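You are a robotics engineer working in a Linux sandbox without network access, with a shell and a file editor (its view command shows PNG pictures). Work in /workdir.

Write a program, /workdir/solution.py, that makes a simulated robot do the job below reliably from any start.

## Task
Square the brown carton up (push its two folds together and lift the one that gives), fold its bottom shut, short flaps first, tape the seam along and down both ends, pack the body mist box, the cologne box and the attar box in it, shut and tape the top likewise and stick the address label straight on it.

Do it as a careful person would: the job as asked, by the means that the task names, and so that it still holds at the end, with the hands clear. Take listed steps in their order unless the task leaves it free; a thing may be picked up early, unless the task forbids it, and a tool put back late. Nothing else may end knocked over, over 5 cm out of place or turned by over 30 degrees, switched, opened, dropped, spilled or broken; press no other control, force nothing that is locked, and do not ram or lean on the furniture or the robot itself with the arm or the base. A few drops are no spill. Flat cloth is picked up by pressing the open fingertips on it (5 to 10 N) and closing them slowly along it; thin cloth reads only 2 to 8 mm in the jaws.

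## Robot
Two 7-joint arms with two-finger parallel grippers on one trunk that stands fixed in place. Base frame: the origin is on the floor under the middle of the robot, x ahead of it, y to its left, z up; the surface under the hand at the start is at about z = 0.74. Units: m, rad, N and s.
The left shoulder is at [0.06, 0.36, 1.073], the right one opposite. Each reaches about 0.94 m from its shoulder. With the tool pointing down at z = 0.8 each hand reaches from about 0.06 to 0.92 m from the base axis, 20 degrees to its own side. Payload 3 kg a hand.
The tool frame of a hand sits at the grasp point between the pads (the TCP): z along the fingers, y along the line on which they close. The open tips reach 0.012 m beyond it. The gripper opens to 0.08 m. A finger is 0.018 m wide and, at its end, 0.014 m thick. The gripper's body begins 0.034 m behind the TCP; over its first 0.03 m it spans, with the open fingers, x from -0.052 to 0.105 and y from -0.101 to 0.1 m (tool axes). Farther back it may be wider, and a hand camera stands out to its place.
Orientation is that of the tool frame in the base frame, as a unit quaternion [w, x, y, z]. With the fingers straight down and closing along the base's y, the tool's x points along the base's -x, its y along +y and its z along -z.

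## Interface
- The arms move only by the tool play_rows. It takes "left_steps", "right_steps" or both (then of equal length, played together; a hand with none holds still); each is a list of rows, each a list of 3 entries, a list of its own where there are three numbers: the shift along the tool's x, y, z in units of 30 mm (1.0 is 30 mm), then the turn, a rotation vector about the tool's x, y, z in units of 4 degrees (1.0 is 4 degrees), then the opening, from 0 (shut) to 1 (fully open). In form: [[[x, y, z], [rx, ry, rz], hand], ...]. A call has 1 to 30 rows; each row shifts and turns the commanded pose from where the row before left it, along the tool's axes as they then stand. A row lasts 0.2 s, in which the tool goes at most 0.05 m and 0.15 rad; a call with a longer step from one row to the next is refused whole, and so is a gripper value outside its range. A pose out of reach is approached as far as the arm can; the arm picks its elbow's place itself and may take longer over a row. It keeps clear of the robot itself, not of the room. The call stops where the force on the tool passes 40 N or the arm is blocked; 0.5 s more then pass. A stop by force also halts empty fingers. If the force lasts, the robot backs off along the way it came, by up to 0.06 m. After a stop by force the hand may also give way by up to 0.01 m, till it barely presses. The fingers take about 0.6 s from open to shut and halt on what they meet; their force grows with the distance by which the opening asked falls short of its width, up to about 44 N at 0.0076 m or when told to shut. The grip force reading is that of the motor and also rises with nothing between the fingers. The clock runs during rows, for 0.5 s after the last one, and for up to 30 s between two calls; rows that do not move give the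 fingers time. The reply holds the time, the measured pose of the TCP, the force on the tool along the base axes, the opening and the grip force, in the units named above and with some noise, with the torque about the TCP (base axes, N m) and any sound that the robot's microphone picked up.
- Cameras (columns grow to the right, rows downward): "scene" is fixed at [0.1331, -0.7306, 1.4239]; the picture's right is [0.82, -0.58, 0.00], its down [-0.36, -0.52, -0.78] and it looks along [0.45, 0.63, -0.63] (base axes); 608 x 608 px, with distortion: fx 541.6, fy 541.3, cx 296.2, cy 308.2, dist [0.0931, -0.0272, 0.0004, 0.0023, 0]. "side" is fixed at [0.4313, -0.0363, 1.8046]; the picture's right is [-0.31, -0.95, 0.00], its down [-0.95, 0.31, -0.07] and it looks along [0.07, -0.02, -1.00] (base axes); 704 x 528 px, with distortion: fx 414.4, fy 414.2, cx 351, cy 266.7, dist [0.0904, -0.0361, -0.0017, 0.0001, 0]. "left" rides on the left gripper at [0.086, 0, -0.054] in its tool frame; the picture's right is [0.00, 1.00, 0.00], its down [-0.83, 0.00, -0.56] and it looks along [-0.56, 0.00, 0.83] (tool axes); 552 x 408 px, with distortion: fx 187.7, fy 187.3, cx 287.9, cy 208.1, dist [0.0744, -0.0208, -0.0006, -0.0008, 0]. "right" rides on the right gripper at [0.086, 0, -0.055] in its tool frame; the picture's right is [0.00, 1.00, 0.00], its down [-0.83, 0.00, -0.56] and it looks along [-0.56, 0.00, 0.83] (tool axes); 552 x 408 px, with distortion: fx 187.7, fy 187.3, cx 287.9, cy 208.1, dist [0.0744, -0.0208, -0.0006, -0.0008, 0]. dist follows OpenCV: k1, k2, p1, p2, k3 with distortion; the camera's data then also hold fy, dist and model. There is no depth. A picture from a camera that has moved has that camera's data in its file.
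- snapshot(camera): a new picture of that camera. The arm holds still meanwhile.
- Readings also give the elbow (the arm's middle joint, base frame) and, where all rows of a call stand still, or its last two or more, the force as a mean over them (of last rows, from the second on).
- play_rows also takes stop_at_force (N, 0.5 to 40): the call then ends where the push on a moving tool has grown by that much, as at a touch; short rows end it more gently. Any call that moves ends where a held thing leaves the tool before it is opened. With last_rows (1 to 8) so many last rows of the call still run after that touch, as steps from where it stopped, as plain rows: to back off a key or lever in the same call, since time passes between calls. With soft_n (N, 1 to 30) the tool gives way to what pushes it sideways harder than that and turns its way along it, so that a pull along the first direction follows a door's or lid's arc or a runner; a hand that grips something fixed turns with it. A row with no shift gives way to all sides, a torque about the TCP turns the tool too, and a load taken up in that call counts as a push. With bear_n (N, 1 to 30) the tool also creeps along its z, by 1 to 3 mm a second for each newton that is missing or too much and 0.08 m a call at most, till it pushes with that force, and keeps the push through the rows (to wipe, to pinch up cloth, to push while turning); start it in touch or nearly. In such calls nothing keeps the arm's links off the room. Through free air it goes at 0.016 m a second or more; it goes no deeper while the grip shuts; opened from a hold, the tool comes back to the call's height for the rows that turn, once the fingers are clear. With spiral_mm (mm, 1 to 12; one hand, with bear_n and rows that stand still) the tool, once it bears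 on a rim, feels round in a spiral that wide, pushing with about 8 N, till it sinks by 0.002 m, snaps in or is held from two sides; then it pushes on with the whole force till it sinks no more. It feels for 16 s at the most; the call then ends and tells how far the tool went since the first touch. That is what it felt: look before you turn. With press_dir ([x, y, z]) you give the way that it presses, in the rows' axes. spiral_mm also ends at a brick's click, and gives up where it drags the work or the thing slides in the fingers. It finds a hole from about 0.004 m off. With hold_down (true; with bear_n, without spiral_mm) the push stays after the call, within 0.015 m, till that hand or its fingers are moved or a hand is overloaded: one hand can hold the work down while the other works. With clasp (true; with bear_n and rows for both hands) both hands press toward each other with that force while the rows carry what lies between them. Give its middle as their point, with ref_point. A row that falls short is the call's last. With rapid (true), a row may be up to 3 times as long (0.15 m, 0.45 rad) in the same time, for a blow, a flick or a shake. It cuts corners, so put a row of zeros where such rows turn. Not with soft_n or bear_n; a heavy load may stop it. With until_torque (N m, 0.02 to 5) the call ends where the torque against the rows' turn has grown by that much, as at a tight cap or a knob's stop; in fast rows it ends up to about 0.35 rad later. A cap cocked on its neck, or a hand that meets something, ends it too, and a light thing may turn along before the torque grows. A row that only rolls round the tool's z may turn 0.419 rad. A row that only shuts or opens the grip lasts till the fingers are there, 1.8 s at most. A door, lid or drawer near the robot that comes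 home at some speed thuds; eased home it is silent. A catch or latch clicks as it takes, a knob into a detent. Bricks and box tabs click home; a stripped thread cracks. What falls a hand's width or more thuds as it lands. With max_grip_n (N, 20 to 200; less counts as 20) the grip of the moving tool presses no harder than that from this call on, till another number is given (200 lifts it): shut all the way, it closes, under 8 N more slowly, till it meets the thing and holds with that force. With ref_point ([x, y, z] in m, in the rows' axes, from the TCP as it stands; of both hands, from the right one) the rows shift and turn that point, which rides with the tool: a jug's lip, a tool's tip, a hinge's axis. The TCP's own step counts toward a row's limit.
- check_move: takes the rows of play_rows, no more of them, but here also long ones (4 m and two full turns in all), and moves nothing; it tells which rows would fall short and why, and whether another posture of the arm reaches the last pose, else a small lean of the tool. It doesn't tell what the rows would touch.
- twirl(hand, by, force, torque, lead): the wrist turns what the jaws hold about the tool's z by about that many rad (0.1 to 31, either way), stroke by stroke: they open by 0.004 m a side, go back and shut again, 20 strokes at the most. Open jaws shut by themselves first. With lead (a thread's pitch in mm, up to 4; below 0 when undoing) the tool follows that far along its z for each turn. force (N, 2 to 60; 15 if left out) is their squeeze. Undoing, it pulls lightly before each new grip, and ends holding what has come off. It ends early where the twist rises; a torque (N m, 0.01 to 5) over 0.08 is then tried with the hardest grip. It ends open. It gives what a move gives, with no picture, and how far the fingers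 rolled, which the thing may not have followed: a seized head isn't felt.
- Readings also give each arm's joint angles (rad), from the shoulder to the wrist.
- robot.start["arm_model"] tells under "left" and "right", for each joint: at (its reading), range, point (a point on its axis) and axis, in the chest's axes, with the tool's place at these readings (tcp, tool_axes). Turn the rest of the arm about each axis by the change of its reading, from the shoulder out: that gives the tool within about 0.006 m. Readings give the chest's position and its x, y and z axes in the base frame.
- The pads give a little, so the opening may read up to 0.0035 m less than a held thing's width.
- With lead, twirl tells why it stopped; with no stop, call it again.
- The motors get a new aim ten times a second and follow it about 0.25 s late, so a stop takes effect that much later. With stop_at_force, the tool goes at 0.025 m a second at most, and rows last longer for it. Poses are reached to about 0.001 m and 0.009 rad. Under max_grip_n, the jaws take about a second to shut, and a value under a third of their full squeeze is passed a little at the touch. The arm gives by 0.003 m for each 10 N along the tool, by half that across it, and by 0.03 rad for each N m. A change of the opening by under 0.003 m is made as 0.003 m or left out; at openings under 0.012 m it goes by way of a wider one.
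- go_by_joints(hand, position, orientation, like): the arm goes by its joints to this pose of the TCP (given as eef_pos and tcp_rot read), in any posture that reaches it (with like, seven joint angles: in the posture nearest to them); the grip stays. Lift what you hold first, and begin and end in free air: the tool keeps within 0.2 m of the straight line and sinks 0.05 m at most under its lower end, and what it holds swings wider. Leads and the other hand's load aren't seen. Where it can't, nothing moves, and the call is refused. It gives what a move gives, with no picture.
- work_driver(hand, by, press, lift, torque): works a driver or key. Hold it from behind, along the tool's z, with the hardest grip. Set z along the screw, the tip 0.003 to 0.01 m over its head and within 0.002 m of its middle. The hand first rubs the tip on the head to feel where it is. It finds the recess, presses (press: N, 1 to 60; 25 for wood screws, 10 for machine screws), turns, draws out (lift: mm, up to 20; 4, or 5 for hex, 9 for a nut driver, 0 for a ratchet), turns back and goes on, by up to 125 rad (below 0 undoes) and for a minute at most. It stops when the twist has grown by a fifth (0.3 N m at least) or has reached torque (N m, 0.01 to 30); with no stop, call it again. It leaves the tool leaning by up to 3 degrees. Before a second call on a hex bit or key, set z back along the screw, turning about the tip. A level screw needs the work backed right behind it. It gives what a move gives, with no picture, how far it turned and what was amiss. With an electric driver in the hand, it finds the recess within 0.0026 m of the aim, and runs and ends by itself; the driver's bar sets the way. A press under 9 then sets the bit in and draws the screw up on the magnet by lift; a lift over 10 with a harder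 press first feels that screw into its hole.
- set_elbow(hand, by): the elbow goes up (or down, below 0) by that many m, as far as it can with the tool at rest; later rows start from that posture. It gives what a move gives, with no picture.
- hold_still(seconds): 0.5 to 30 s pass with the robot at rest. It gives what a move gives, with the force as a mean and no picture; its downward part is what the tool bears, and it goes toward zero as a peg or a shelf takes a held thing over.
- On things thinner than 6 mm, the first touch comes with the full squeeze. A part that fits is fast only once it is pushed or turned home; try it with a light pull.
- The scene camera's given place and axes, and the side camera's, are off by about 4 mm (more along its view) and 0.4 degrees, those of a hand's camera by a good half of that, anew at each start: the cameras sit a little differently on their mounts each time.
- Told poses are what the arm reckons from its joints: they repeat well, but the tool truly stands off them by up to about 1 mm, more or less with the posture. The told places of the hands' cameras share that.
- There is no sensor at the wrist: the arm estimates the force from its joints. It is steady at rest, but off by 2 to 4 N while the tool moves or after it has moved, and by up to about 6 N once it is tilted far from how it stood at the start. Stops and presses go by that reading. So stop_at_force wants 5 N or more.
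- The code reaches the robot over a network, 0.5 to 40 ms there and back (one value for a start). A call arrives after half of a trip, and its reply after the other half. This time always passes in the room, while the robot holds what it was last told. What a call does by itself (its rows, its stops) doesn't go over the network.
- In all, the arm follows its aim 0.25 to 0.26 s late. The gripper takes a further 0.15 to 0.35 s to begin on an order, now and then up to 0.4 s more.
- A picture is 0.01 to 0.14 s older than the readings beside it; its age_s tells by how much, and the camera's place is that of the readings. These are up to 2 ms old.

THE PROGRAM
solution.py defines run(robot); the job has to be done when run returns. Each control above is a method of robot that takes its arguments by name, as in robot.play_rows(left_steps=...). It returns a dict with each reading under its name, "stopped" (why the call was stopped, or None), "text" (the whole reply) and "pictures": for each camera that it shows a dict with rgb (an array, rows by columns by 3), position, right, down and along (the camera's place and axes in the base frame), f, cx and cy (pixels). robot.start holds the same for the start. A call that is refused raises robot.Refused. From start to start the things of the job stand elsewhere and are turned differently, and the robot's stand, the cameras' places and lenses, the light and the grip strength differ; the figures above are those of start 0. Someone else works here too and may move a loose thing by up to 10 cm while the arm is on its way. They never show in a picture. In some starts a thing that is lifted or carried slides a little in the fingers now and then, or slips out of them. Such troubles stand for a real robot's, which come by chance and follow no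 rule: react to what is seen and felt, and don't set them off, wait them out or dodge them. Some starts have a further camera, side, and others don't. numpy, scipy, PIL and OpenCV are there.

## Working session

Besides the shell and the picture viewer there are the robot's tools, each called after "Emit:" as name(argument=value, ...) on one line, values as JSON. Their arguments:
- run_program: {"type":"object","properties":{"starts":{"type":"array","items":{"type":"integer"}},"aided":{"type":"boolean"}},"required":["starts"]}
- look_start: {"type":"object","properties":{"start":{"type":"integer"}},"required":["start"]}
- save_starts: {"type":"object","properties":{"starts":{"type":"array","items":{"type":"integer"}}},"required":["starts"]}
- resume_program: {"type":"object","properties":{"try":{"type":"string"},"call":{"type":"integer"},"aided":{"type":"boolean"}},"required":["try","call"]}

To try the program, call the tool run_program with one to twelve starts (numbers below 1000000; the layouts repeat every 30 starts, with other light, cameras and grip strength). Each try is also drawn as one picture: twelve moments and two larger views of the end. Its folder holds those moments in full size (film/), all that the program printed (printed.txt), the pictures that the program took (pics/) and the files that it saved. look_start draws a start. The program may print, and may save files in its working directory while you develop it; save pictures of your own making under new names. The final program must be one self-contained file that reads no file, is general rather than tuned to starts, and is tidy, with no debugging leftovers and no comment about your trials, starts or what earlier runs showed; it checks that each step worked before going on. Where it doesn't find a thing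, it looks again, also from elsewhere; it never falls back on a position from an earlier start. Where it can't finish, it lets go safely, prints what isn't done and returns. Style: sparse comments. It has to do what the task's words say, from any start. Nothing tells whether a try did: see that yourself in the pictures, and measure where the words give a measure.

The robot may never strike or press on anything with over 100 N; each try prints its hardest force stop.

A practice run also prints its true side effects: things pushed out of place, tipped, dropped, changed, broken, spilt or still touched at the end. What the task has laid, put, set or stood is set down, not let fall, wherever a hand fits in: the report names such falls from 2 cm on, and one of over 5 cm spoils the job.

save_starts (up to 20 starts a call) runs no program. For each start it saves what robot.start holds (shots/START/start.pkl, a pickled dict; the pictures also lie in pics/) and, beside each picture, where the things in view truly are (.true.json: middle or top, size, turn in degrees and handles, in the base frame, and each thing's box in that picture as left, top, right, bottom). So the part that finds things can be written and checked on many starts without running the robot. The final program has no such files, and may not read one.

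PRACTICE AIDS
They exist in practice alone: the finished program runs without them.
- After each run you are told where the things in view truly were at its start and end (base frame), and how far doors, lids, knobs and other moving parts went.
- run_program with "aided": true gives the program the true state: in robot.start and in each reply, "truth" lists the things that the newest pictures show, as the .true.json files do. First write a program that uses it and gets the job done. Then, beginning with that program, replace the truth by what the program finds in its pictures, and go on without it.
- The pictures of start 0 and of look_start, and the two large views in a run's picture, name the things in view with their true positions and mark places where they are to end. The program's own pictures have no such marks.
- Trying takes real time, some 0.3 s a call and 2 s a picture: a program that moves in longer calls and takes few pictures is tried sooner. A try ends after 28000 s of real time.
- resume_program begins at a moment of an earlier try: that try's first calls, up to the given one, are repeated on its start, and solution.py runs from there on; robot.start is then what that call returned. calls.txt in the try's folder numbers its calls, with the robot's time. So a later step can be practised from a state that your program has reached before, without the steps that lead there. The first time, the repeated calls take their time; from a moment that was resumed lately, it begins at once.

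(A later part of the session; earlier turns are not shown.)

```bash
cd /workdir && cat old/src/x_steps.py old/src/x_pack.py old/src/x_label.py
```

```text
sin=lambda d: math.sin(rad(d)); cos=lambda d: math.cos(rad(d))
def diag(t): return math.sqrt(0.2**2+0.14**2+2*0.2*0.14*cos(t))
def tip(sign,tl,off=0.009): return pose((0,0,0),axes([sign*sin(tl),0,-cos(tl)],[-sign*cos(tl),0,-sin(tl)]))@shift(off,0,-0.012)
TL=90
def erect(robot,a,C,P):
    lp=lambda x,z,tl=8: C@shift(x,0,z)@tip(1,tl)
    rp=lambda x,z,tl=20: C@shift(x,0,z)@tip(-1,tl)
    a.travel(lp(-0.11,0.15),rp(0.25,0.15),grip={L:0.05,R:0.05})
    a.move(lp(-0.11,0.02),rp(0.25,0.02),speed=0.1)
    a.move(lp(-0.11,0.0035),rp(0.25,0.0085),speed=0.02,rest=2)
    a.move(lp(-0.096,0.0035),rp(0.235,0.0085),speed=0.02,rest=2)
    a.move(None,[rp(0.1+0.135*cos(t),0.004+0.14*sin(t)) for t in (5,10,15,20,25)],speed=0.04,rest=2)
    A=apply(C,(-0.096,0,0.0035)); B=apply(C,(0.1+0.135*cos(25),0,0.004+0.14*sin(25)))
    sl=deg(math.asin(unit(B-A)[2]))
    D0=pose((A+B)/2,C[:3,:3]@rot(Y,-sl))
    def both(D,t,tl=TL,tr=TL,off=0.009,ex=0): return D@shift(-diag(t)/2-ex)@tip(1,tl,off),D@shift(diag(t)/2+ex)@tip(-1,tr,off)
    D1=flat_pose(*P,0.74+0.22,-90)
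    st=[both(blend(D0,D1,min(1,1.5*f)),25+65*f,(8-sl)*(1-f)+TL*f,(20+sl)*(1-f)+TL*f) for f in np.linspace(0,1,13)[1:]]
    a.move(*zip(*st),speed=0.08,spin=0.5,rest=2)
    a.move(*both(D1,134),speed=0.05,rest=2)
    a.move(*zip(*[both(D1@turn(X,-r),134) for r in range(10,91,10)]),speed=0.08,spin=0.5,rest=2)
    D2=flat_pose(*P,0.74+0.1225,-90)@turn(X,-90)
    a.move(*both(D2,134),speed=0.04,rest=2)
    a.move(*both(D2,60),speed=0.04,rest=2)
    a.move(*[shift(z=0.16)@t for t in both(D2,60,ex=0.02)])
def Ktrue(robot):
    t=robot.truth; robot.snapshot(camera='side'); robot.snapshot(camera='scene'); log(robot.brief())
    c=t['inside']; K=flat_pose(*c['top'][:2],0.74,wrap(c['yaw']+120,180)-120)
    if DRY: DRY.boxes['carton']=(K@shift(z=0.0875),vec(.1035,.0735,.0875))
    return K
def pusher(K,out,dist,z,u,w,cam,tilt=0,op=0.08):
    out=np.asarray(out,float); r=axes(-Z*cos(tilt)-out*sin(tilt),cam); sg=-np.sign(r[:,1]@out)
    return K@pose(out*(dist-u)+Z*(z+w),r)@shift(0,-sg*(op/2+0.014),-0.012)
def must(r):
    if r: raise Failed(r)
def ik(h,T):
    lean,yaw=lean_and_yaw(T,SIDE[h]*-50); q=EASY.copy(); t0=_CH[h].forward(q)[0]; l0,y0=lean_and_yaw(t0,SIDE[h]*-50)
    for f in (0.25,0.5,0.75,1):
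        q2=_CH[h].follow(pose(t0[:3,3]+(T[:3,3]-t0[:3,3])*f,leaning(*(l0+(lean-l0)*f),y0+(yaw-y0)*f)),q,0.5,25)
        if q2 is not None: q=q2
    return q2
def jump(a,h,T):
    q=ik(h,T); x,y,z,w=Rotation.from_matrix(T[:3,:3]).as_quat(); log('ik',q)
    a.last=a.robot.go_by_joints(hand=h,position=T[:3,3].tolist(),orientation=[w,x,y,z],like=q.tolist()); a.aim[h]=T; post(a,h)
def side(K,out,dist,z,tilt,along=0):
    out=np.asarray(out,float)
    return K@pose(out*dist+Z*z+X*along,axes(-Z*cos(tilt)-out*sin(tilt),out))@shift(0.009,0,-0.012)
def Gtrue(robot):
    g=robot.truth['red tape gun']; return flat_pose(*g['centre'][:2],0.74,g['yaw'])
def onflap(K,out,al,rho,tilt,lift=0,along=0,H=0.1715):
    out=np.asarray(out,float); n=out*cos(al)+Z*sin(al); d=-out*sin(al)+Z*cos(al)
    e=out*0.070+Z*H+d*rho+n*(0.0035+lift+0.009*abs(cos(al+tilt)))+X*along
    return K@pose(e,axes(-Z*cos(tilt)-out*sin(tilt),out))@shift(0,0,-0.012)
ROLLER=vec(0.1363,-0.0485,0.029); GRASP=pose((-0.04,-0.0175,0.029),down(0))
DRY=None
def gunpose(c,s,ga):
    s=np.asarray(s,float); return pose(c,axes(np.cross(Z,s),s*cos(ga)+Z*sin(ga)))@pose(-ROLLER)@GRASP
def arms(robot):
    a=Arms(robot)
    for h in (L,R):
        if robot.start[h+'_finger_force']>30: a.opening[h]=0.0
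    return a
def onedge(K,out,al,tilt,back=0,H=0.1715):
    out=np.asarray(out,float); n=out*cos(al)+Z*sin(al); d=-out*sin(al)+Z*cos(al)
    e=out*0.070+Z*H+d*0.0705+n*0.0035+back*(out*cos(15)+Z*sin(15))
    return K@pose(e,axes(-Z*cos(tilt)-out*sin(tilt),out))@shift(0,0,-0.012)
def roll_on(K,H,u,w,na,ga,F,v=0):
    # surface point (u,w), inward normal angle na, gun angle ga, force F (negative: gap in mm)
    lever=0.179*sin(ga+10-na); d=0.014-(F*(0.00022+0.03*lever**2) if F>0 else F*0.001)
    return gunpose(apply(K,(u-d*cos(na),v,H+w-d*sin(na))),K[:3,0],ga)
def flip(robot,a,K,o=0.036):
    be=optimize.brentq(lambda b:(0.1035-o/2*sin(b))/cos(b)-(0.0735-o/2*cos(b))/sin(b),10,50); d=(0.1035-o/2*sin(be))/cos(be)
    ang=min((yaw_of(K)+s*be+k for s in(1,-1) for k in (0,180,-180)),key=lambda x:abs(x+90)); log('flip',be,d,ang)
    D=lambda z,sp=0: flat_pose(*K[:2,3],0.74+z,ang)@turn(X,-sp)
    both=lambda D,ex,tl,off: (D@shift(-d-ex,0,off)@tip(1,tl,off),D@shift(d+ex,0,off)@tip(-1,tl,off))
    z=0.117
    must(a.travel(*both(D(0.31),0.03,76,0.009),grip={L:o,R:o}))
    must(a.move(*both(D(z),0.03,76,0.009),speed=0.12))
    must(a.move(*both(D(z),0.006,76,0.009),speed=0.05,rest=2)); robot.pic('pre','scene')
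    if DRY: DRY.boxes.pop('carton')
    must(a.move(*both(D(z),-0.003,76,0.009),speed=0.01,rest=3))
    must(a.move(*both(D(0.16),-0.003,76,0.009),speed=0.06,rest=2))
    must(a.move(*both(D(0.23),-0.003,90,0.009),speed=0.06,rest=2))
    must(a.move(*zip(*[both(D(0.23,s),-0.003,90,0) for s in range(20,181,20)]),spin=0.6,rest=2)); robot.pic('flipped','scene')
    must(a.move(*both(D(0.09,180),-0.003,104,-0.009),speed=0.08,rest=2))
    must(a.move(*both(D(0.176-z,180),-0.003,104,-0.009),speed=0.02,rest=2)); post(a); robot.pic('down','scene')
    if DRY: DRY.boxes['carton']=(flat_pose(*K[:2,3],0.74+0.0875,2*ang-yaw_of(K)),vec(.1035,.0735,.0875))
    must(a.move(*both(D(0.178-z,180),0.04,104,-0.009),speed=0.04))
    must(a.move(*both(D(0.28,180),0.06,104,-0.009)))
def hinge(out,top=True): return (0.1,0.1 if top else 0.168) if abs(out[0])>0.5 else (0.07,0.1035 if top else 0.1715)
def inflap(K,out,al,tilt,rho=0.058):
    out=np.asarray(out,float); n=out*cos(al)+Z*sin(al); d=-out*sin(al)+Z*cos(al); r,z=hinge(out)
    return K@pose(out*r+Z*z+d*rho-n*0.009*abs(cos(al+tilt)),axes(-Z*cos(tilt)-out*sin(tilt),out))@shift(0,0,-0.012)
def dry_open(K,s,l):
    if not DRY: return
    DRY.boxes.pop('carton',None)
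    for i,out in enumerate((X,-X,Y,-Y)):
        r,z=hinge(out); F=K@pose(out*r+Z*z,axes(Z,out))
        DRY.boxes[f'wall{i}']=(F@shift(0.002,0,-0.05),vec(.002,0.17-r,.05)); DRY.boxes[f'cartonflap{i}']=(F@turn(Y,-(s if i<2 else l))@shift(0.002,0,0.035),vec(.002,0.17-r,.035))
BOXGRIP=pose((0.035,0,0.016),axes(-Z,X))
def box_in(K,u,roll,pitch=27,v=0.028,gapz=0.002):
    B=pose((0,0,0),Rotation.from_rotvec(np.radians([-pitch,roll,0])).as_matrix()@axes(Z,-Y)); C=[(x,y,z) for x in(-.05,.05) for y in(-.026,.026) for z in(-.018,.018)]; c=apply(B,C); k=c[:,2].argmin()
    B=shift(u+C[k][1]-c[k,0],-v-(B@BOXGRIP)[1,3],0.008+gapz-c[k,2])@B
    c=apply(B,C); log('box',c.min(0),c.max(0),'low',c[k],'tcp',(B@BOXGRIP)[:3,3],'drop',B[2,3]-0.026)
    return K@B@BOXGRIP
def run(robot):
    robot=Spy(robot); a=arms(robot); K=flat_pose(0.393,-0.052,0.74,-64)
    jump(a,R,pose((0.5,-0.35,1.1),down(30)))
    must(a.travel(None,pose((0.70,-0.34,0.87),down(0)))); robot.pic('leaf','right')
    must(a.move(None,pose((0.6,-0.3,1.0),down(30))))
    pin=pose((0,-0.066,0.155),axes(-Z,X))
    must(a.travel(None,shift(z=0.08)@K@pin,grip={R:0.05})); must(a.move(None,K@pin,speed=0.1))
    a.grip(R,0,rows=7,max_grip_n=20)
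    K2=flat_pose(0.36,0.0,0.74,-105)
    must(a.move(None,shift(z=0.09)@K@pin,speed=0.1,rest=2)); robot.pic('up','scene')
    must(a.move(None,[shift(z=0.09)@K2@pin,shift(z=0.02)@K2@pin],speed=0.1)); must(a.move(None,K2@pin,speed=0.03,rest=2))
    a.grip(R,0.04); must(a.move(None,shift(z=0.1)@K2@pin))
    K=K2 if DRY else Ktrue(robot)
    for k,(out,most) in enumerate(((Y,80),(X,98))):
        dry_open(K,0,-45*k)
        S=lambda al,up=0: [shift(z=up)@inflap(K,o,al,(30,10)[k]*min(1,max(0,(al+50)/66))) for o in (-out,out)]
        must(a.travel(*S(16,0.07),grip={L:0.04,R:0.04})); must(a.move(*S(16),speed=0.1))
        for als in np.linspace(0,-most,9).reshape(3,3): must(a.move(*zip(*[S(al) for al in als]),speed=0.04,rest=2)); robot.snapshot(camera='scene')
        robot.pic('s','scene')
        must(a.move(*zip(*[S(al) for al in np.linspace(-most,-0.4*most,4)]),speed=0.06)); must(a.move(*S(-0.4*most,0.08)))
    robot.pic('s2','scene'); post(a)
    dry_open(K,-53,-43)
    must(a.travel(None,pose((0.5,-0.35,1.05),down(50))))
    for n,u,roll in (('body mist box',0.06,-18),('cologne box',-0.06,18),('attar box',0,0)):
        t=robot.truth[n] if n in robot.truth else {'centre':{'b':(.76,.1,.758),'c':(.76,.199,.758),'a':(.76,.3,.758)}[n[0]]}
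        G=flat_pose(*t['centre'],180)@BOXGRIP
        must(a.travel(shift(z=0.2)@G,grip={L:0.075})); must(a.move(G,speed=0.12))
        if not DRY: K=Ktrue(robot); K=K@turn(Z,180) if abs(wrap(yaw_of(K)+110))>90 else K
        a.grip(L,0.04,rows=6,max_grip_n=20); must(a.move(shift(z=0.25)@G,rest=3))
        T=box_in(K,u,roll,22 if roll else 27); must(a.travel(shift(z=0.18)@T)); must(a.move(shift(z=0.02)@T,speed=0.1)); must(a.move(T,speed=0.03,rest=2))
        robot.pic('in','scene'); a.grip(L,0.062); must(a.move(shift(z=0.18)@T))
    robot.pic('packed','left')
def run(robot):
    robot=Spy(robot); a=arms(robot); a.opening[R]=0; K=flat_pose(0.398,-0.051,0.74,-127); H=0.1755
    if DRY: DRY.boxes['carton']=(K@shift(z=0.0875),vec(.1035,.0735,.0875))
    t=16
    P=lambda z=0,b=0: K@pose((0.03,-0.008,H+z),axes((0,-cos(t),-sin(t)),X))@shift(z=-0.07-b)
    Q=lambda z,v=0.002: K@pose((0,v,H+z),axes(-Z*cos(25)+Y*sin(25),-Y))@shift(-0.009,0,-0.012)
    def lab():
        l=robot.truth['address label']; log('   label',(apply(inv(K),l['centre'])*1000).round(),l['yaw'],l['tilt'],l['foot_top_z'])
    must(a.move(shift(z=0.1)@a.aim[L],shift(z=0.1)@a.aim[R]))
    must(a.travel(Q(0.09,-0.02),P(0.06),grip={L:0.03}))
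    for z in (0.02,0.008,0.003,0.0005): must(a.move(None,P(z),speed=0.03,rest=2)); robot.snapshot(camera='scene'); lab()
    post(a)
    must(a.move(Q(0.01),speed=0.06,rest=2)); robot.pic('a','left')
    must(a.move(Q(-0.002),speed=0.01,rest=3)); robot.pic('b','left'); lab()
    must(a.move(None,P(0.004),grip={R:0.008},rest=5)); lab()
    must(a.move(None,P(0.002,0.012),speed=0.02,rest=2)); lab()
    must(a.move(None,P(0.002,0.04),speed=0.02,rest=2)); lab(); robot.pic('c','left')
    must(a.move(Q(0.07,0.03),P(0.05,0.08),speed=0.06,rest=2)); robot.pic('d','left','scene'); lab()
```

```bash
cd /workdir && cat tools/dry.py tools/lib.py tools/truth.py mk.sh v.sh l.sh py.sh dry.sh; ls runs | tail -40
```

```text
# kinematic dry run: exec'd after lib
from scipy.spatial import cKDTree
import truth as _truth
def _grid(xs,ys,zs): return np.array(np.meshgrid(xs,ys,zs)).reshape(3,-1).T
def _sph(p,r): p=np.atleast_2d(p); return np.column_stack([p,np.full(len(p),r)])
_HAND={'body':np.vstack([_sph(_grid([-.01,.01],np.linspace(-.09,.09,19),[-.044]),.01),_sph(_grid([-.004,.004],np.linspace(-.081,.081,11),[-.06,-.075,-.09]),.02)]),
 'rear':_sph(_grid([-.03,-.046],[-.016,0,.016],[-.051,-.063,-.076]),.006),
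 'cam':np.vstack([_sph((.096,0,-.068),.02),_sph(np.linspace((.033,0,-.093),(.083,0,-.074),7),.005)]),
 'neck':np.vstack([_sph(np.linspace((0,0,-.14),(0,0,-.215),5),.047),_sph([(-.042,.042,-.128),(-.042,-.042,-.128)],.026)])}
_GUN=np.vstack([_sph(np.linspace((-.14,-.0175,.029),(-.03,-.0175,.029),8),.015),
  _sph(np.array([(.0365+.045*math.cos(t),.0075+.045*math.sin(t),z) for t in np.linspace(0,6.28,20) for z in (.01,.029,.048)]),.01),
  _sph(np.array([(x,-.0505,z) for x in (.1415,.12,.1,.08,.06,.04,0.02) for z in (.01,.029,.048)]),.01),_sph([(.13,-.026,z) for z in (.002,.029,.056)],.002)])
def box_dist(S,F,half):
    q=np.abs(apply(inv(F),S[:,:3]))-half
    return (np.linalg.norm(np.maximum(q,0),axis=1)+np.minimum(q.max(1),0)-S[:,3]).min()
class Dry:
    class Refused(Exception): pass
    def __init__(s,n,state=None,verbose=True):
        st=pickle.load(open(f'/workdir/shots/{n}/start.pkl','rb')); s.st=st; s.verbose=verbose
        s.ch={h:Chain(st['arm_model'][h],vec(*st['chest position'])) for h in (L,R)}
        state=state or st
        s.q={h:np.array(state[h+'_joint angles']) for h in (L,R)}; s.w={h:state[h+'_grip_width'] for h in (L,R)}
        s.T={h:pose(state[h+'_eef_pos'],Rotation.from_quat(np.roll(state[h+'_tcp_rot'],-1)).as_matrix()) for h in (L,R)}
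        s.things=_truth.truth(n); s.things.update({t['name']:t for t in state.get('truth',[])})
        s.boxes={}; s.gun=None; s.n=0; s.clock=0; s.worst={}; s.tag=''
        for k in ('label feeder','red tape gun'):
            t=s.things[k]; s.boxes[k.split()[-1]]=(flat_pose(*t['centre'],t['yaw']),np.array(t['size'])/2)
        t=s.things['carton leaflet']; F=flat_pose(*t['centre'],t['yaw'])
        s.boxes['leaflet']=(F@turn(X,-36),vec(.21,.003,.164)); s.boxes['pole']=(shift(-0.168,0,1.3),vec(.03,.03,.6)); s.boxes['table']=(shift(.7,0,.64),vec(.8,1,.1))
        s.start=dict(st); s.start.update(state); s.start.update(s.reply())
        for h in (L,R): s.start[h+'_finger_force']=state[h+'_finger_force']
    def parts(s,h):
        t,p,ax=s.ch[h].forward(s.q[h]); T=s.T[h]; mv=lambda S,T=T: np.column_stack([apply(T,S[:,:3]),S[:,3]])
        out={k:mv(v) for k,v in _HAND.items()}; y=s.w[h]/2+.007
        out['finger']=mv(_sph(_grid([-.002,.002],[-y,y],[.005,-.005,-.015,-.025]),.007))
        e=p[4]+ax[4]*np.dot(p[3]-p[4],ax[4])
        out['wrist']=np.vstack([_sph([p[5],p[5]+.06*ax[5],p[5]-.06*ax[5]],.055)])
        out['fore']=np.vstack([_sph(np.linspace(e,p[5],8),.06),_sph([p[3]+.05*ax[3],p[3]-.05*ax[3]],.065)])
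        out['base']=np.vstack([_sph(np.linspace(p[1],p[2],6),.065),_sph([p[1]+.06*ax[1],p[1]-.06*ax[1]],.065),_sph(np.linspace(p[1],p[1]-.33*Z,7),.07)])
        if h==R and s.gun is not None: out['GUN']=mv(_GUN,T@s.gun)
        return out
    def check(s,w,moving):
        P={h:s.parts(h) for h in (L,R)}
        def note(k,d):
            if d<w.get(k,9): w[k]=d
        for h in moving:
            m=np.minimum(s.q[h]-s.ch[h].low,s.ch[h].high-s.q[h]); note(f'{h[0]}.q{m.argmin()+1}',m.min()/5)
            for k,S in P[h].items():
                if k=='base': continue
                for b,(F,half) in s.boxes.items():
                    if not(k=='finger' and b.startswith('carton')): note(f'{h[0]}.{k}-{b}',box_dist(S,F,half))
                for k2,S2 in list(P[L if h==R else R].items())+([('own',P[h]['base'])] if k!='fore' else []):
                    d=np.linalg.norm(S[:,None,:3]-S2[None,:,:3],axis=2)-S[:,3:]-S2[:,3]; note(f'{h[0]}.{k}-{k2}',d.min())
    def reply(s,stopped=None):
        r={'clock':round(s.clock,1),'stopped':stopped,'text':'','pictures':{},'truth':list(s.things.values())}
        for h in (L,R):
            r.update({h+'_eef_pos':s.T[h][:3,3].round(5).tolist(),h+'_tcp_rot':np.roll(Rotation.from_matrix(s.T[h][:3,:3]).as_quat(),1).tolist(),h+'_wrist_force':[0,0,0],h+'_wrist_torque':[0,0,0],h+'_grip_width':s.w[h],h+'_finger_force':0,h+'_joint angles':s.q[h].tolist()})
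        return r
    def report(s,w,extra=''):
        s.n+=1; bad={k:d for k,d in w.items() if d<0.025}
        for k,d in bad.items(): s.worst[(s.tag,k)]=min(d,s.worst.get((s.tag,k),9))
        if s.verbose and (bad or extra): print(f'#{s.n}',s.tag,extra,*[f'{k}={d*5:.2f}' if '.q' in k else f'{k}={d*1000:.0f}' for k,d in sorted(bad.items(),key=lambda e:e[1])[:6]])
    def play_rows(s,**kw):
        hs=[h for h in (L,R) if h+'_steps' in kw]; w={}; extra=''; n=len(kw[hs[0]+'_steps']); acc=0
        for i in range(n):
            for h in hs:
                r=kw[h+'_steps'][i]; T=s.T[h]@pose(np.array(r[0])*0.03,Rotation.from_rotvec(np.radians(np.array(r[1])*4)).as_matrix()); s.w[h]=r[2]*0.08
                g=gap(T,s.T[h]); acc+=g[0]+g[1]*0.2
                if g[0]>0.05 or g[1]>0.15: extra+=' TOO LONG'
                q=s.ch[h].follow(T,s.q[h],steps=60); s.T[h]=T
                if q is None: w[h[0]+'.REACH']=-1
                else: s.q[h]=q
            if acc>0.015 or i==n-1: s.check(w,hs); acc=0
        s.clock+=0.2*n+0.5; s.report(w,extra); return s.reply()
    def go_by_joints(s,hand,position,orientation,like):
        s.T[hand]=pose(position,Rotation.from_quat(np.roll(orientation,-1)).as_matrix()); s.q[hand]=s.ch[hand].follow(s.T[hand],like); s.n+=1; return s.reply()
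    def hold_still(s,seconds): s.clock+=seconds; s.n+=1; return s.reply()
    def snapshot(s,camera): s.n+=1; return {'pictures':{camera:s.st['pictures'][camera]},'truth':list(s.things.values())}
def recs(run):
    f=open(glob.glob(f'/workdir/runs/{run:03d}_*/rec.pkl')[0],'rb'); out=[]
    try:
        while 1: out.append(pickle.load(f))
    except EOFError: return out
def state_at(run,call):
    d=glob.glob(f'/workdir/runs/{run:03d}_*')[0]; t=float(open(d+'/calls.txt').read().split('\n')[call-1].split()[1])
    rs=[r[2] for r in recs(run) if r[2]['clock']<=t+0.11]; st=dict(rs[-1]); th={}
    for r in rs: th.update({t['name']:t for t in r.get('truth',[])})
    st['truth']=list(th.values()); return int(d.split('start')[-1])%30,st
import glob,pickle,sys,time,os
sys.path.insert(0,'/workdir/tools')
from mont import mont
exec(''.join(open(f).read() for f in sorted(glob.glob('/workdir/src/[a-w]_*.py'))))
np.set_printoptions(precision=4,suppress=True,linewidth=200)
def lastrun(): return sorted(glob.glob('/workdir/runs/*'))[-1]
def raw(f):
    d=pickle.load(open(f[:-4]+'.pkl','rb')); d['rgb']=np.ascontiguousarray(cv2.imread(f[:-4]+'.png')[:,:,::-1]); return d
def files(run,pat='*'): return sorted(glob.glob(f'{run}/d*{pat}*.pkl'))
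def rundir(n,s=''): return sorted(glob.glob(f'/workdir/runs/{n:03d}_start{s}' if s!='' else f'/workdir/runs/{n:03d}_*'))
def tpose(t): return flat_pose(*t.get('centre',t.get('top')),t['yaw'])
SURV=sorted([d for n in (34,35,36) for d in rundir(n)],key=lambda d:int(d.split('start')[1]))
def gridplan(p,F,x0,x1,y0,y1,res,step):
    xs=np.arange(x0,x1,res); ys=np.arange(y1,y0,-res)
    im=np.ascontiguousarray(p.plan(F,xs,ys)[0][:,:,::-1]); im=(255*(im/255.)**0.65).astype(np.uint8)
    for x in np.arange(np.ceil(x0/step)*step,x1,step):
        for y in np.arange(np.ceil(y0/step)*step,y1,step):
            cv2.circle(im,(int(round((x-x0)/res)),int(round((y1-y)/res))),1,(0,255,0),-1)
            cv2.putText(im,f'{y*1000:.0f}',(0,int((y1-y)/res)+4),0,0.4,(255,255,255),1)
        cv2.putText(im,f'{x*1000:.0f}',(int((x-x0)/res)-10,im.shape[0]-3),0,0.4,(255,255,255),1)
    return im
def recs(d):
    f=open(d+'/rec.pkl','rb'); out=[]
    try:
        while 1: out.append(pickle.load(f))
    except EOFError: return out
def picture(f,mount=None):
    r=raw(f); h=f[:-4].split('_')[-1]
    if 'tool' not in r:
        d=os.path.dirname(f); t=float(open(d+'/calls.txt').read().split('\n')[r['call']-1].split()[1]); s=[x[2] for x in recs(d) if x[2]['clock']<=t+0.11][-1]
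        r['tool']=pose(s[h+'_eef_pos'],Rotation.from_quat(np.roll(s[h+'_tcp_rot'],-1)).as_matrix()); r['opening']=s[h+'_grip_width']
    p=Picture(r,r['tool']); p.opening=r['opening']
    if mount is not None: p.correct(mount[h],r['opening'])
    p.rgb=r['rgb']; p.truth=r['truth']; p.tool=r['tool']; p.fresh=r['fresh']; return p
def classes(p):
    im=np.zeros(p.rgb.shape,np.uint8)
    for k,c in dict(table=(90,60,30),card=(60,130,190),tape=(0,255,0),crimson=(160,0,255),red=(0,0,255),yellow=(0,255,255),navy=(255,60,60),white=(255,255,255),black=(110,110,110)).items(): im[p.masks[k]>0.5]=c
    im[p.clear<0.5]//=3; return im
def drawn(p,faces,im=None):
    im=np.ascontiguousarray(p.rgb[:,:,::-1]) if im is None else im
    for q in p.project(rims(faces)).reshape(-1,2): cv2.circle(im,tuple(np.int32(q.round()).tolist()),0,(0,255,0),-1)
    return im
def tr(T,n):
    k={'flat carton':'brown carton','tape gun':'red tape gun','label':'address label','leaflet':'carton leaflet'}.get(n,n)
    if k not in T: return None
    F=tpose(T[k])
    if n=='flat carton': F=F@shift(0.07)
    return vec(F[0,3],F[1,3],yaw_of(F)+(90 if 'box' in n else 0))
def err(v,t,n): e=v-t; return vec(e[0]*1000,e[1]*1000,wrap(e[2],180 if 'box' in n else 360))
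def camerr(p,v):
    C=pose(p.at,p.axes); return C@inv(pose(v[:3],Rotation.from_rotvec(np.radians(v[3:6])).as_matrix()))@inv(C)
def mounts(d): return {h:mount_error([picture(f) for f in files(d,h)[:2]]) for h in HANDS}
import json,glob
def truth(s):
    d={}
    for f in sorted(glob.glob(f'/workdir/shots/{s}/pics/*.true.json')):
        for t in json.load(open(f))['things']:
            t=dict(t); t.pop('box',None); d[t['name']]=t
    return d
#!/bin/bash
cd /workdir; cat src/[a-w]_*.py src/dev.py src/$1.py > solution.py; python3 -m py_compile solution.py
#!/bin/bash
# v.sh cols scale [glob] : montage of latest run's debug pictures
cd /workdir; d=$(ls -d runs/* | tail -1); echo $d; rm -f tmp/a.png; python3 tools/mont.py tmp/a.png $1 $2 $(ls $d/${3:-d*}.png)
#!/bin/bash
cd /workdir; cat $(ls -d runs/* | tail -1)/log.txt | sed -E 's/([LR])\[[^]]*\] F/\1/g; s/ w0\.[0-9]*//g; s/ t=[0-9.]*//'
#!/bin/bash
# py.sh < script : runs with tools/lib loaded
cd /workdir; rm -f tmp/a.png; (echo "import sys; sys.path.insert(0,'/workdir/tools'); exec(open('/workdir/tools/lib.py').read())"; cat) > tmp/t.py; python3 tmp/t.py
#!/bin/bash
# dry.sh run call
cd /workdir; ./py.sh <<F
import os; exec(open('tools/dry.py').read()); os.makedirs('tmp/dry',exist_ok=True); code=open('solution.py').read(); os.chdir('tmp/dry')
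exec(code); d=Dry(*state_at($1,$2)); DRY=d; run(d); print('time',d.clock)
F
016_start12
017_start12
018_start12
019_start12
020_start12
021_start12
022_start12
023_start12
024_start12
025_start12
026_start12
027_start12
028_start12
029_start12
030_start12
031_start12
032_start12
033_start12
034_start17
034_start26
034_start4
034_start9
035_start0
035_start1
035_start10
035_start2
035_start3
035_start5
035_start6
035_start7
035_start8
036_start11
036_start12
036_start13
036_start14
036_start15
036_start16
036_start18
036_start19
036_start20
```

View /workdir/start0/pics/000_scene.png

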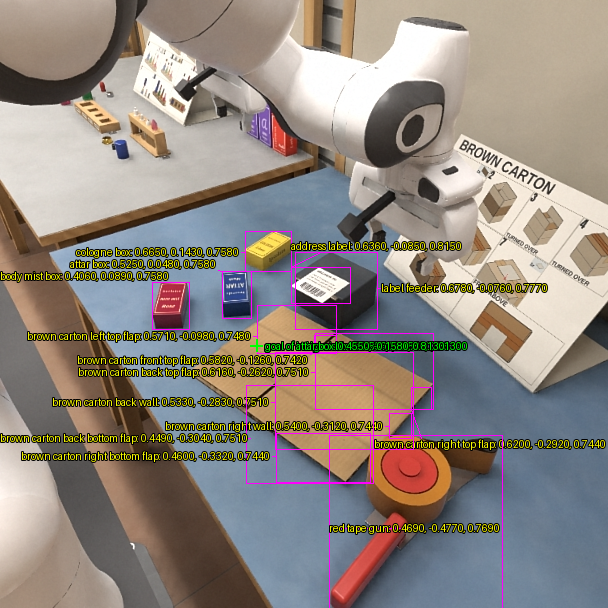

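View /workdir/start0/pics/000_side.png

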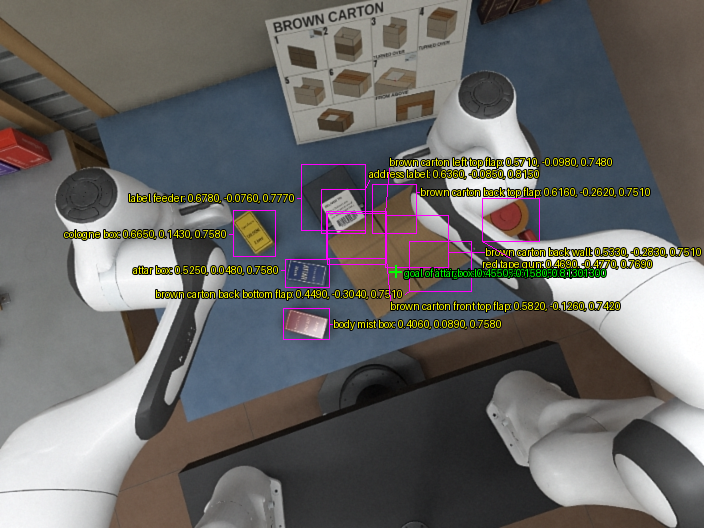

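```bash
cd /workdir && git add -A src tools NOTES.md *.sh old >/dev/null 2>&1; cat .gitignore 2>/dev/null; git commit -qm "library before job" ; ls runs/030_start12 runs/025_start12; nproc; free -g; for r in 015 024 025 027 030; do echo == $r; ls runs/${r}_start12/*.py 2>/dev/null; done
```

```text
runs
shots
tmp
pics
__pycache__
start0
runs/025_start12:
calls.txt
d01_pre_scene.pkl
d01_pre_scene.png
d02_pre_left.pkl
d02_pre_left.png
d03_wall_scene.pkl
d03_wall_scene.png
d04_wall_left.pkl
d04_wall_left.png
d05_top_scene.pkl
d05_top_scene.png
d06_top_left.pkl
d06_top_left.png
film
film.png
log.txt
pics
printed.txt
rec.pkl
solution.py

runs/030_start12:
calls.txt
d01_leg_right.pkl
d01_leg_right.png
d02_pre_scene.pkl
d02_pre_scene.png
d03_flipped_scene.pkl
d03_flipped_scene.png
d04_down_scene.pkl
d04_down_scene.png
d05_end_scene.pkl
d05_end_scene.png
d06_end_side.pkl
d06_end_side.png
film
film.png
log.txt
pics
printed.txt
rec.pkl
solution.py
2
               total        used        free      shared  buff/cache   available
Mem:               3           0           3           0           0           3
Swap:              0           0           0
== 015
runs/015_start12/solution.py
== 024
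runs/024_start12/solution.py
== 025
runs/025_start12/solution.py
== 027
runs/027_start12/solution.py
== 030
runs/030_start12/solution.pybash: git: command not found
```

```bash
cd /workdir && for r in 015 024 025 027 030 031; do echo "== $r"; awk '/^def run\(robot\)/{p=1} p' runs/${r}_start12/solution.py; done
```

```text
== 015
def run(robot):
    robot=Spy(robot); a=Arms(robot); robot.snapshot(camera='scene'); erect(robot,a,flat_pose(0.358,-0.123,0.74,-92.3),(0.38,-0.02)); K=Ktrue(robot); post(a)
    def must(r):
        if r: raise Failed(r)
    sh=lambda u,w: (pusher(K,-X,0.102,0.168,u,w,-Y),pusher(K,X,0.102,0.168,u,w,-Y))
    must(a.move(shift(z=0.06)@a.aim[L],shift(z=0.06)@a.aim[R]))
    must(a.travel(*sh(-0.03,0.13),grip={L:0.08,R:0.08})); post(a)
    for u,w in ((-0.02,0.045),(0.028,0.032),(0.028,0.0),(0.024,-0.024)): must(a.move(*sh(u,w),speed=0.04,rest=2))
    robot.pic('short'); post(a)
    a.move(*sh(0.02,0.1),speed=0.1,rest=2); K=Ktrue(robot)
    lo=lambda u,w: (pusher(K,-Y,0.072,0.1715,u,w,X,20),pusher(K,Y,0.072,0.1715,u,w,X,20))
    must(a.move(*sh(-0.06,0.12)))
    must(a.travel(*lo(-0.09,0.12))); post(a); robot.pic('pre')
    for u,w in ((-0.02,0.045),(0.028,0.032),(0.028,0.01),(0.028,0.002)): must(a.move(*lo(u,w),speed=0.04,rest=2))
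    robot.pic('long'); post(a)
    a.move(*lo(0.0,0.08),speed=0.1,rest=2); a.travel(None,pose((0.5,-0.4,1.0),down(0))); K=Ktrue(robot); robot.pic('rest')
    a.last=robot.hold_still(seconds=20)
== 024
def run(robot):
    robot=Spy(robot); a=arms(robot); K=Ktrue(robot); post(a)
    hold=lambda w: K@pose((0,-0.035,0.1835+w),axes(-Z,-Y))
    must(a.travel(hold(0.1))); must(a.move(hold(0.02),speed=0.1)); must(a.move(hold(-0.008),speed=0.04,rest=2))
    must(a.travel(None,shift(z=0.04)@onedge(K,Y,0,50,0.02))); must(a.move(None,onedge(K,Y,0,50,0.015))); post(a)
    for al in (0,30,45,56): must(a.move(None,onedge(K,Y,al,50),speed=0.03,rest=2))
    robot.pic('A','scene','right')
    must(a.move([hold(0.02),shift(0,0,0.1)@hold(0.0)@shift(0.03)],speed=0.1,rest=2))
    for al,t in ((72,42),(86,35)): must(a.move(None,onflap(K,Y,al,0.0705-(al-56)*0.0008,t),speed=0.04,rest=2))
    must(a.move([shift(z=0.06)@onflap(K,-Y,0,0.05,25,0.02),onflap(K,-Y,0,0.05,25,0.015)])); post(a)
    for al in (0,30,60,75,88): must(a.move(onflap(K,-Y,al,0.05-al/75*0.008,25),speed=0.04,rest=2))
    for d in (0,-0.002,-0.004,-0.006): must(a.move(onflap(K,-Y,90,0.04,25,d),onflap(K,Y,90,0.045,35,d),speed=0.04,rest=2))
    robot.pic('long'); post(a)
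    a.last=robot.hold_still(seconds=5)
    must(a.move(onflap(K,-Y,90,0.04,25,0.08),onflap(K,Y,90,0.042,35,0.08),speed=0.08,rest=2)); G=Gtrue(robot)
    gr=lambda z: shift(z=z)@G@GRASP
    must(a.travel(None,gr(0.25),grip={R:0.06})); K=Ktrue(robot); robot.pic('rest','scene','right')
    must(a.move(None,gr(0.04),speed=0.1)); a.move(None,gr(0.0),speed=0.02,rest=2)
    a.grip(R,0,max_grip_n=200); a.move(None,gr(0.02),speed=0.03,rest=3); a.move(None,gr(0.25),speed=0.1,rest=3); robot.pic('up','right')
    a.last=robot.hold_still(seconds=0.5); log(_time.time()-_T0)
== 025
def run(robot):
    robot=Spy(robot); a=arms(robot); K=Ktrue(robot); post(a)
    if DRY: DRY.gun=inv(GRASP); del DRY.boxes['gun']
    must(a.move([shift(z=0.04)@a.aim[L],shift(z=0.04)@onedge(K,-Y,0,40,0.02),onedge(K,-Y,0,40,0.012)])); post(a,L)
    for al in (0,30,45,60,75,88): must(a.move(onedge(K,-Y,al,40-al*0.2),speed=0.03,rest=2))
    a.last=robot.hold_still(seconds=3)
    must(a.move([onedge(K,-Y,al,25) for al in (70,55,40)],speed=0.06,rest=2))
    must(a.move(shift(z=0.04)@a.aim[L])); K=Ktrue(robot)
    hold=lambda w,u=0.03: K@pose((u,0,0.175+0.012+w),axes(-Z,X-Y))@turn(Y,-15,(0,0,0.012))
    must(a.travel(hold(0.08),grip={L:0.045})); must(a.move(hold(0.01),speed=0.05,rest=2))
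    for w in (0.003,0,-0.003,-0.005): must(a.move(hold(w),speed=0.03,rest=2))
    g=lambda u,w,ga: gunpose(apply(K,(u,0,0.175+w)),K[:3,0],ga)
    must(a.travel(None,g(-0.1,0.05,-90)@shift(z=-0.17))); must(a.move(None,g(-0.15,0.0,-75)@shift(z=-0.07))); must(a.move(None,g(-0.13,-0.05,-65),speed=0.1,rest=2)); post(a)
    robot.pic('pre','scene','left')
    for u in (-0.118,-0.115,-0.112,-0.109,-0.106,-0.103): must(a.move(None,g(u,-0.05,-65),speed=0.02,rest=2))
    for w in (-0.03,-0.01,0): must(a.move(None,g(-0.103,w,-65),speed=0.03,rest=2))
    robot.pic('wall','scene','left')
    for u,w in ((-0.102,0.004),(-0.09,0.006),(-0.07,0.006)): must(a.move(None,g(u,w,-65),speed=0.02,rest=2))
    robot.pic('top','scene','left')
== 027
def run(robot):
    robot=Spy(robot); a=arms(robot); K=flat_pose(0.394,-0.049,0.74,-127.5); post(a)
    if DRY: DRY.gun=inv(GRASP); del DRY.boxes['gun']; Ktrue(robot)
    g=lambda *p,v=-0.005: roll_on(K,0.175,*p,v=v)
    must(a.move(None,g(-0.072,0,-90,-65,12,v=-0.009),speed=0.02,rest=2))
    must(a.move(shift(z=0.04)@a.aim[L],speed=0.05,rest=2))
    B=lambda d: onflap(K,-Y,90,0.025,30,d,-0.02)
    must(a.travel(K@shift(0,-0.02,0)@inv(K)@B(0.05),grip={L:0.08}))
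    for u,ga in ((-0.04,-80),(-0.01,-100),(0.03,-120),(0.07,-142)): must(a.move(None,g(u,0,-90,ga,10),speed=0.05,spin=0.3,rest=2))
    robot.pic('b','left','scene')
    for d in (0.003,-0.005): must(a.move(B(d),speed=0.04,rest=2))
    for u,w,na in ((0.102,0,-90),(0.102,0,-135),(0.102,0,-180),(0.102,-0.03,-180),(0.102,-0.055,-180)): must(a.move(None,g(u,w,na,-142,7),speed=0.03,rest=2))
    robot.pic('c','scene'); post(a)
    for ga in (-135,-130,-125,-120): must(a.move(None,g(0.102,-0.055,-180,ga,5),speed=0.03,spin=0.1,rest=2))
    for f in (-3,-10,-40): must(a.move(None,g(0.102,-0.055,-180,-120,f),speed=0.03,rest=2))
    must(a.move(B(0.08),speed=0.04,rest=2))
    robot.pic('d','scene','left','side')
== 030
def run(robot):
    robot=Spy(robot); a=arms(robot); K=flat_pose(0.398,-0.051,0.74,-127)
    g=lambda *p,v=-0.011: roll_on(K,0.175,*p,v=v)
    if DRY: DRY.boxes.pop('gun')
    for u,w,na,f in ((0.1035,0,-90,7),(0.1035,0,-135,10),(0.1035,0,-180,14),(0.1035,-0.03,-180,14),(0.1035,-0.05,-180,14)): must(a.move(None,g(u,w,na,-142,f),speed=0.03,rest=2))
    for ga,f in ((-136,14),(-132,12),(-130,12),(-128,10)):
        must(a.move(None,g(0.1035,-0.05,-180,ga,f),speed=0.03,spin=0.1,rest=2))
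        if 'snap' in a.last['text']: break
    must(a.move(None,g(0.1035,-0.05,-180,ga,-40),speed=0.05,rest=2))
    a.aim[L]=a.measured(L)
    G=flat_pose(0.495,-0.5,0.74,-6)@GRASP
    must(a.move(shift(z=0.1)@a.aim[L],shift(z=0.05)@a.aim[R]))
    must(a.travel(pose((0.45,0.3,1.08),down(-50)),shift(z=0.12)@G))
    must(a.move(None,shift(z=0.02)@G,speed=0.1))
    a.move(None,shift(z=-0.004)@G,speed=0.02,stop_at_force=8)
    a.grip(R,0.06); must(a.move(None,shift(z=0.2)@G))
    must(a.travel(None,K@pose((0.11,0.01,0.21),axes(-Z,X))))
    robot.pic('leg','right')
    K=Ktrue(robot)
    flip(robot,a,K)
    must(a.travel(pose((0.45,0.25,1.05),down(-50)),pose((0.45,-0.3,1.05),down(50)))); post(a); robot.pic('end','scene','side')
== 031
def run(robot):
    robot=Spy(robot); a=arms(robot); K=flat_pose(0.398,-0.051,0.74,-127)
    if DRY: DRY.boxes['carton']=(K@shift(z=0.0875),vec(.1035,.0735,.0875))
    lab=flat_pose(0.556,-0.081,0.815,-84); t=38
    P=lambda x,y=-0.031,z=0: lab@pose((x,y,z),axes((-cos(t),0,-sin(t)),-Y))
    must(a.travel(pose((0.56,0.03,0.96),down(-70)),P(0.09,z=0.15),grip={R:0.04}))
    must(a.move(None,P(0.08),speed=0.1))
    must(a.move(None,P(0.032),speed=0.04,rest=2)); robot.pic('a','right'); post(a,R)
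    a.grip(R,0,rows=8,max_grip_n=20); robot.pic('b','right','left')
    must(a.move(None,P(0.032,-0.033,0.01),speed=0.02,rest=2)); robot.pic('c','right')
    must(a.move(None,P(0.035,-0.033,0.03),speed=0.02,rest=2)); robot.pic('d','right')
    must(a.move(None,P(0.04,-0.033,0.12),speed=0.04,rest=2)); robot.pic('e','right','left','scene')
    log(robot.truth['address label'])
```

```bash
cd /workdir && for r in 025 027 030; do echo "== $r"; cat runs/${r}_start12/log.txt | sed -E 's/([LR])\[[^]]*\] F/\1/g; s/ t=[0-9.]*//' | cut -c1-200 | head -40; done; cat runs/033_start12/printed.txt | head -30
```

```text
== 025

   l q [ 0.35 -0.37  0.64  2.72  0.26  0.31  0.12] wrist [0.22 0.1  1.16] elbow [-0.01  0.33  1.39] low 0.367 err 0.0mm 0.0deg
   r q [-0.28 -0.31 -0.09  2.55 -0.04  0.9  -0.32] wrist [ 0.37 -0.48  1.23] elbow [ 0.04 -0.36  1.4 ] low 0.430 err 0.0mm 0.0deg
#3 L[-1.0,0.7,0.2] w0.0799 
   l q [ 0.42 -0.41  0.72  2.97  0.42 -0.14  0.09] wrist [0.16 0.15 1.1 ] elbow [-0.03  0.34  1.39] low 0.303 err 0.7mm 0.3deg
#4 L[-1.6,1.1,-0.2] w0.0799 | carton=[0.327,0.005,0.861]y-128t90
#5 L[-1.2,3.3,12.6] w0.0799 | bb=49 fb=17 carton=[0.339,-0.004,0.861]y-128t91 ft=-3
#6 L[-0.8,0.1,8.4] w0.0799 | fb=39 lb=86 rb=87 carton=[0.333,0.0,0.861]y-128t90 ft=1 rw=89
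#7 L[-1.3,0.6,4.9] w0.0799 | fb=56 lb=88 carton=[0.332,0.001,0.861]y-128t90 ft=3
#8 L[-1.4,0.0,5.8] w0.0799 | fb=74 lb=89 rb=88 carton=[0.331,0.002,0.861]y-128t90
#9 L[-0.4,-0.4,4.4] w0.0799 | fb=88 lb=90 rb=90 carton=[0.332,0.002,0.861]y-128t90
#10 L[-0.5,-0.5,4.0] w0.0799 R[-1.1,0.8,-3.7] w0.0221 
#11 L[-0.5,0.5,-0.2] w0.0799 | fb=49 lb=88 rb=87 carton=[0.331,0.003,0.861]y-128t90 ft=2
#12 L[-1.2,1.5,-0.2] w0.0799 | gun=[0.492,-0.497,1.019]y-2t0

#15 L[-1.0,0.0,-0.2] w0.0521 | gun=[0.492,-0.498,1.019]y-2t0
#16 L[-1.2,-0.3,8.4] w0.0451 | bb=80 fb=73 lb=89 rb=89 carton=[0.338,-0.005,0.861]y-127t90
#17 L[0.9,-0.1,9.9] w0.0451 | bb=86 fb=83 rb=90
#18 L[-0.4,0.2,10.5] w0.0449 | bb=89 fb=88 lb=90 carton=[0.337,-0.005,0.861]y-127t90
#19 L[-2.5,1.1,14.7] w0.0446 | bb=90 fb=90
#20 L[-1.8,1.7,19.9] w0.0446 | carton=[0.338,-0.005,0.861]y-127t90
#21 R[-0.3,0.7,-4.8] w0.0221 | gun=[0.614,-0.028,1.109]y117t90
#22 R[2.4,1.1,-3.6] w0.0221 | gun=[0.588,0.102,1.041]y-130t90
#23 R[1.4,1.6,-3.6] w0.0221 | gun=[0.533,0.145,0.974]y-129t90
   l q [-0.89 -0.36  1.91  2.38  0.18  0.55  1.02] wrist [ 0.26 -0.01  1.12] elbow [0.04 0.21 1.36] low 0.305 err 5.8mm 0.1deg
   r q [0.3  0.95 0.31 1.21 1.14 1.8  1.44] wrist [ 0.65 -0.04  1.06] elbow [ 0.34 -0.25  1.19] low 0.196 err 1.1mm 0.3deg
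pic 2 pre 
#26 R[1.1,1.4,-2.5] w0.0221 | gun=[0.525,0.135,0.974]y-129t90
#27 R[1.8,1.9,-3.1] w0.0221 | gun=[0.524,0.134,0.974]y-129t90
#28 R[0.9,2.2,-4.1] w0.0221 | gun=[0.522,0.131,0.974]y-129t90
#29 R[3.2,5.6,-4.8] w0.0221 heard: rip | gun=[0.521,0.13,0.974]y-129t90
#30 R[4.8,8.0,-3.4] w0.0221 | gun=[0.52,0.128,0.975]y-129t90
#31 R[5.4,9.7,-3.0] w0.0221 | gun=[0.519,0.127,0.975]y-129t90
#32 R[4.0,6.7,-2.3] w0.0221 heard: rip | gun=[0.519,0.126,0.995]y-129t90
#33 R[3.8,7.5,-3.9] w0.0223 heard: rip | gun=[0.519,0.126,1.014]y-129t90
#34 R[5.0,7.7,-1.8] w0.0223 | gun=[0.519,0.126,1.025]y-129t90
pic 4 wall 
#37 R[1.6,5.0,-1.7] w0.0221 heard: rip | gun=[0.517,0.124,1.028]y-129t90
#38 R[-0.7,1.9,1.5] w0.0221 | carton=[0.337,-0.006,0.861]y-127t90 gun=[0.507,0.112,1.03]y-129t90
#39 R[0.8,2.9,3.5] w0.0221 heard: rip | gun=[0.495,0.097,1.03]y-129t90
== 027
   l q [-0.89 -0.36  1.91  2.38  0.18  0.55  1.02] wrist [ 0.26 -0.01  1.12] elbow [0.04 0.2  1.36] low 0.306 err 0.0mm 0.0deg
   r q [0.24 0.67 0.29 1.53 1.18 1.83 1.41] wrist [ 0.62 -0.09  1.12] elbow [ 0.3  -0.27  1.27] low 0.259 err 0.0mm 0.0deg
#1 R[1.4,2.8,8.4] w0.0221 heard: rip | gun=[0.492,0.094,1.03]y-129t91
#2 L[-0.6,-0.1,-0.4] w0.0451 | gun=[0.492,0.094,1.029]y-129t91
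#3 L[0.4,0.8,-0.6] w0.0799 | gun=[0.492,0.094,1.029]y-129t90
#4 R[-1.0,4.0,9.2] w0.0221 heard: rip | gun=[0.457,0.042,1.054]y-130t90
#5 R[2.0,2.0,17.5] w0.0221 heard: rip | carton=[0.338,-0.006,0.861]y-127t90 gun=[0.41,-0.018,1.074]y55t91 ft=1
#6 R[2.5,2.2,11.0] w0.0223 heard: rip | carton=[0.338,-0.007,0.861]y-127t90 gun=[0.356,-0.089,1.07]y54t90
#7 R[1.5,3.1,5.4] w0.0226 heard: rip, rip | carton=[0.338,-0.006,0.861]y-127t90 gun=[0.299,-0.164,1.044]y53t90 ft=2
pic 2 b 
#10 L[-0.6,4.3,6.2] w0.0799 | carton=[0.338,-0.007,0.861]y-127t90 ft=1
#11 L[-0.8,1.4,3.8] w0.0799 stopped in row 3 (left hand): the force on the tool passed its limit at 44 N (the readings are from after the  | carton=[0.338,-0.006,0.861]y-127t90 gun=[0.3,-0.164,1.044]y
== 030
#1 R[-0.3,1.5,3.3] w0.0226 heard: rip | gun=[0.278,-0.19,1.05]y53t90
#2 R[0.8,1.8,-3.2] w0.0221 | gun=[0.273,-0.197,1.045]y53t90
#3 R[-3.6,-4.0,-2.2] w0.0221 heard: rip | gun=[0.275,-0.195,1.035]y53t90
#4 R[-2.3,-1.1,-3.1] w0.0221 heard: rip | gun=[0.275,-0.196,1.006]y53t90
#5 R[-3.4,-1.3,-2.8] w0.0221 heard: rip | gun=[0.275,-0.196,0.986]y53t90
#6 R[-3.0,-3.2,-2.9] w0.0221 | carton=[0.34,-0.008,0.861]y-127t91 gun=[0.284,-0.184,0.992]y53t90 ft=-1
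#7 R[-3.8,-3.4,-2.2] w0.0221 heard: snap | gun=[0.289,-0.177,0.997]y53t90
#8 R[0.7,1.6,-3.4] w0.0221 | gun=[0.259,-0.216,0.999]y53t90
#9 L[0.3,1.1,0.3] w0.0799 R[0.6,1.1,-4.1] w0.0221 | carton=[0.339,-0.007,0.861]y-127t90 gun=[0.26,-0.215,1.049]y53t90 ft=-0
#10 L[-0.4,-1.1,-0.3] w0.0799 R[-1.1,0.9,-3.7] w0.0221 | gun=[0.49,-0.503,0.891]y-6t3
#11 R[-0.5,-0.5,-3.7] w0.0221 | gun=[0.488,-0.505,0.791]y-6t2
#12 R[-2.0,-1.4,1.5] w0.0221 | gun=[0.489,-0.506,0.77]y-6t1
#13 R[-1.1,0.6,1.4] w0.06 | gun=[0.488,-0.507,0.769]y-6t0
#14 R[0.1,-1.1,-0.2] w0.06 
#15 R[-1.3,-0.3,0.0] w0.06 
pic 1 leg 

flip 31.753752287932024 0.11057883445316287 -95.246247712068
#19 L[-2.4,2.0,-1.0] w0.036 R[-0.4,1.3,-0.4] w0.036 
#20 L[-2.8,1.2,0.0] w0.036 R[-1.7,-0.8,-1.2] w0.036 
#21 L[-2.2,1.6,-0.1] w0.036 R[-2.0,-0.8,-0.9] w0.036 
pic 2 pre 
#23 L[-1.8,5.0,-0.7] w0.036 R[-1.2,-3.6,0.6] w0.036 | carton=[0.338,-0.009,0.861]y-127t90
#24 L[-0.8,7.9,-2.4] w0.036 R[-1.2,-4.8,-1.6] w0.0362 | carton=[0.339,-0.008,0.904]y-127t90
#25 L[-0.1,7.6,-3.1] w0.036 R[-2.7,-6.7,-2.4] w0.0362 | carton=[0.339,-0.007,0.974]y-127t90
#26 L[-1.4,8.1,-2.9] w0.036 R[-2.4,-5.7,-1.9] w0.0365 | carton=[0.458,-0.018,0.957]y-63t89
pic 3 flipped 
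#28 L[-2.1,1.4,-0.9] w0.036 R[-2.1,-1.1,-0.8] w0.036 | carton=[0.457,-0.02,0.816]y-64t89
#29 L[-2.8,1.1,-0.3] w0.036 R[-0.9,-0.1,-0.1] w0.036 | carton=[0.457,-0.02,0.792]y-64t90
   l q [ 0.75  0.58 -0.42  2.48  1.85  1.5   0.19] wrist [0.41 0.25 0.93] elbow [0.26 0.22 1.3 ] low 0.128 err 5.2mm 0.6deg
   r q [ 2.14 -0.77 -2.25  2.67  1.4   0.72  0.05] wrist [ 0.36 -0.35  0.94] elbow [ 0.25 -0.54  1.27] low 0.143 err 8.5mm 1.8deg
pic 4 down 
#31 L[-1.7,0.3,-0.6] w0.036 R[0.2,0.2,-0.7] w0.036 
#32 L[-2.7,0.8,-1.0] w0.036 R[-0.4,0.0,-1.3] w0.036 
#33 L[-0.3,0.1,0.9] w0.036 R[-1.6,0.3,-0.9] w0.036 
   l q [ 0.57 -0.42 -0.29  2.55 -0.14  1.01 -0.49] wrist [0.37 0.28 1.25] elbow [0.02 0.41 1.39] low 0.460 err 3.3mm 0.5deg
   r q [ 2.08  0.95 -2.08  2.51  0.78  1.34 -1.37] wrist [ 0.38 -0.25  1.25] elbow [ 0.01 -0.12  1.29] low 0.460 err 2.4mm 1.9deg
pic 6 end 
```

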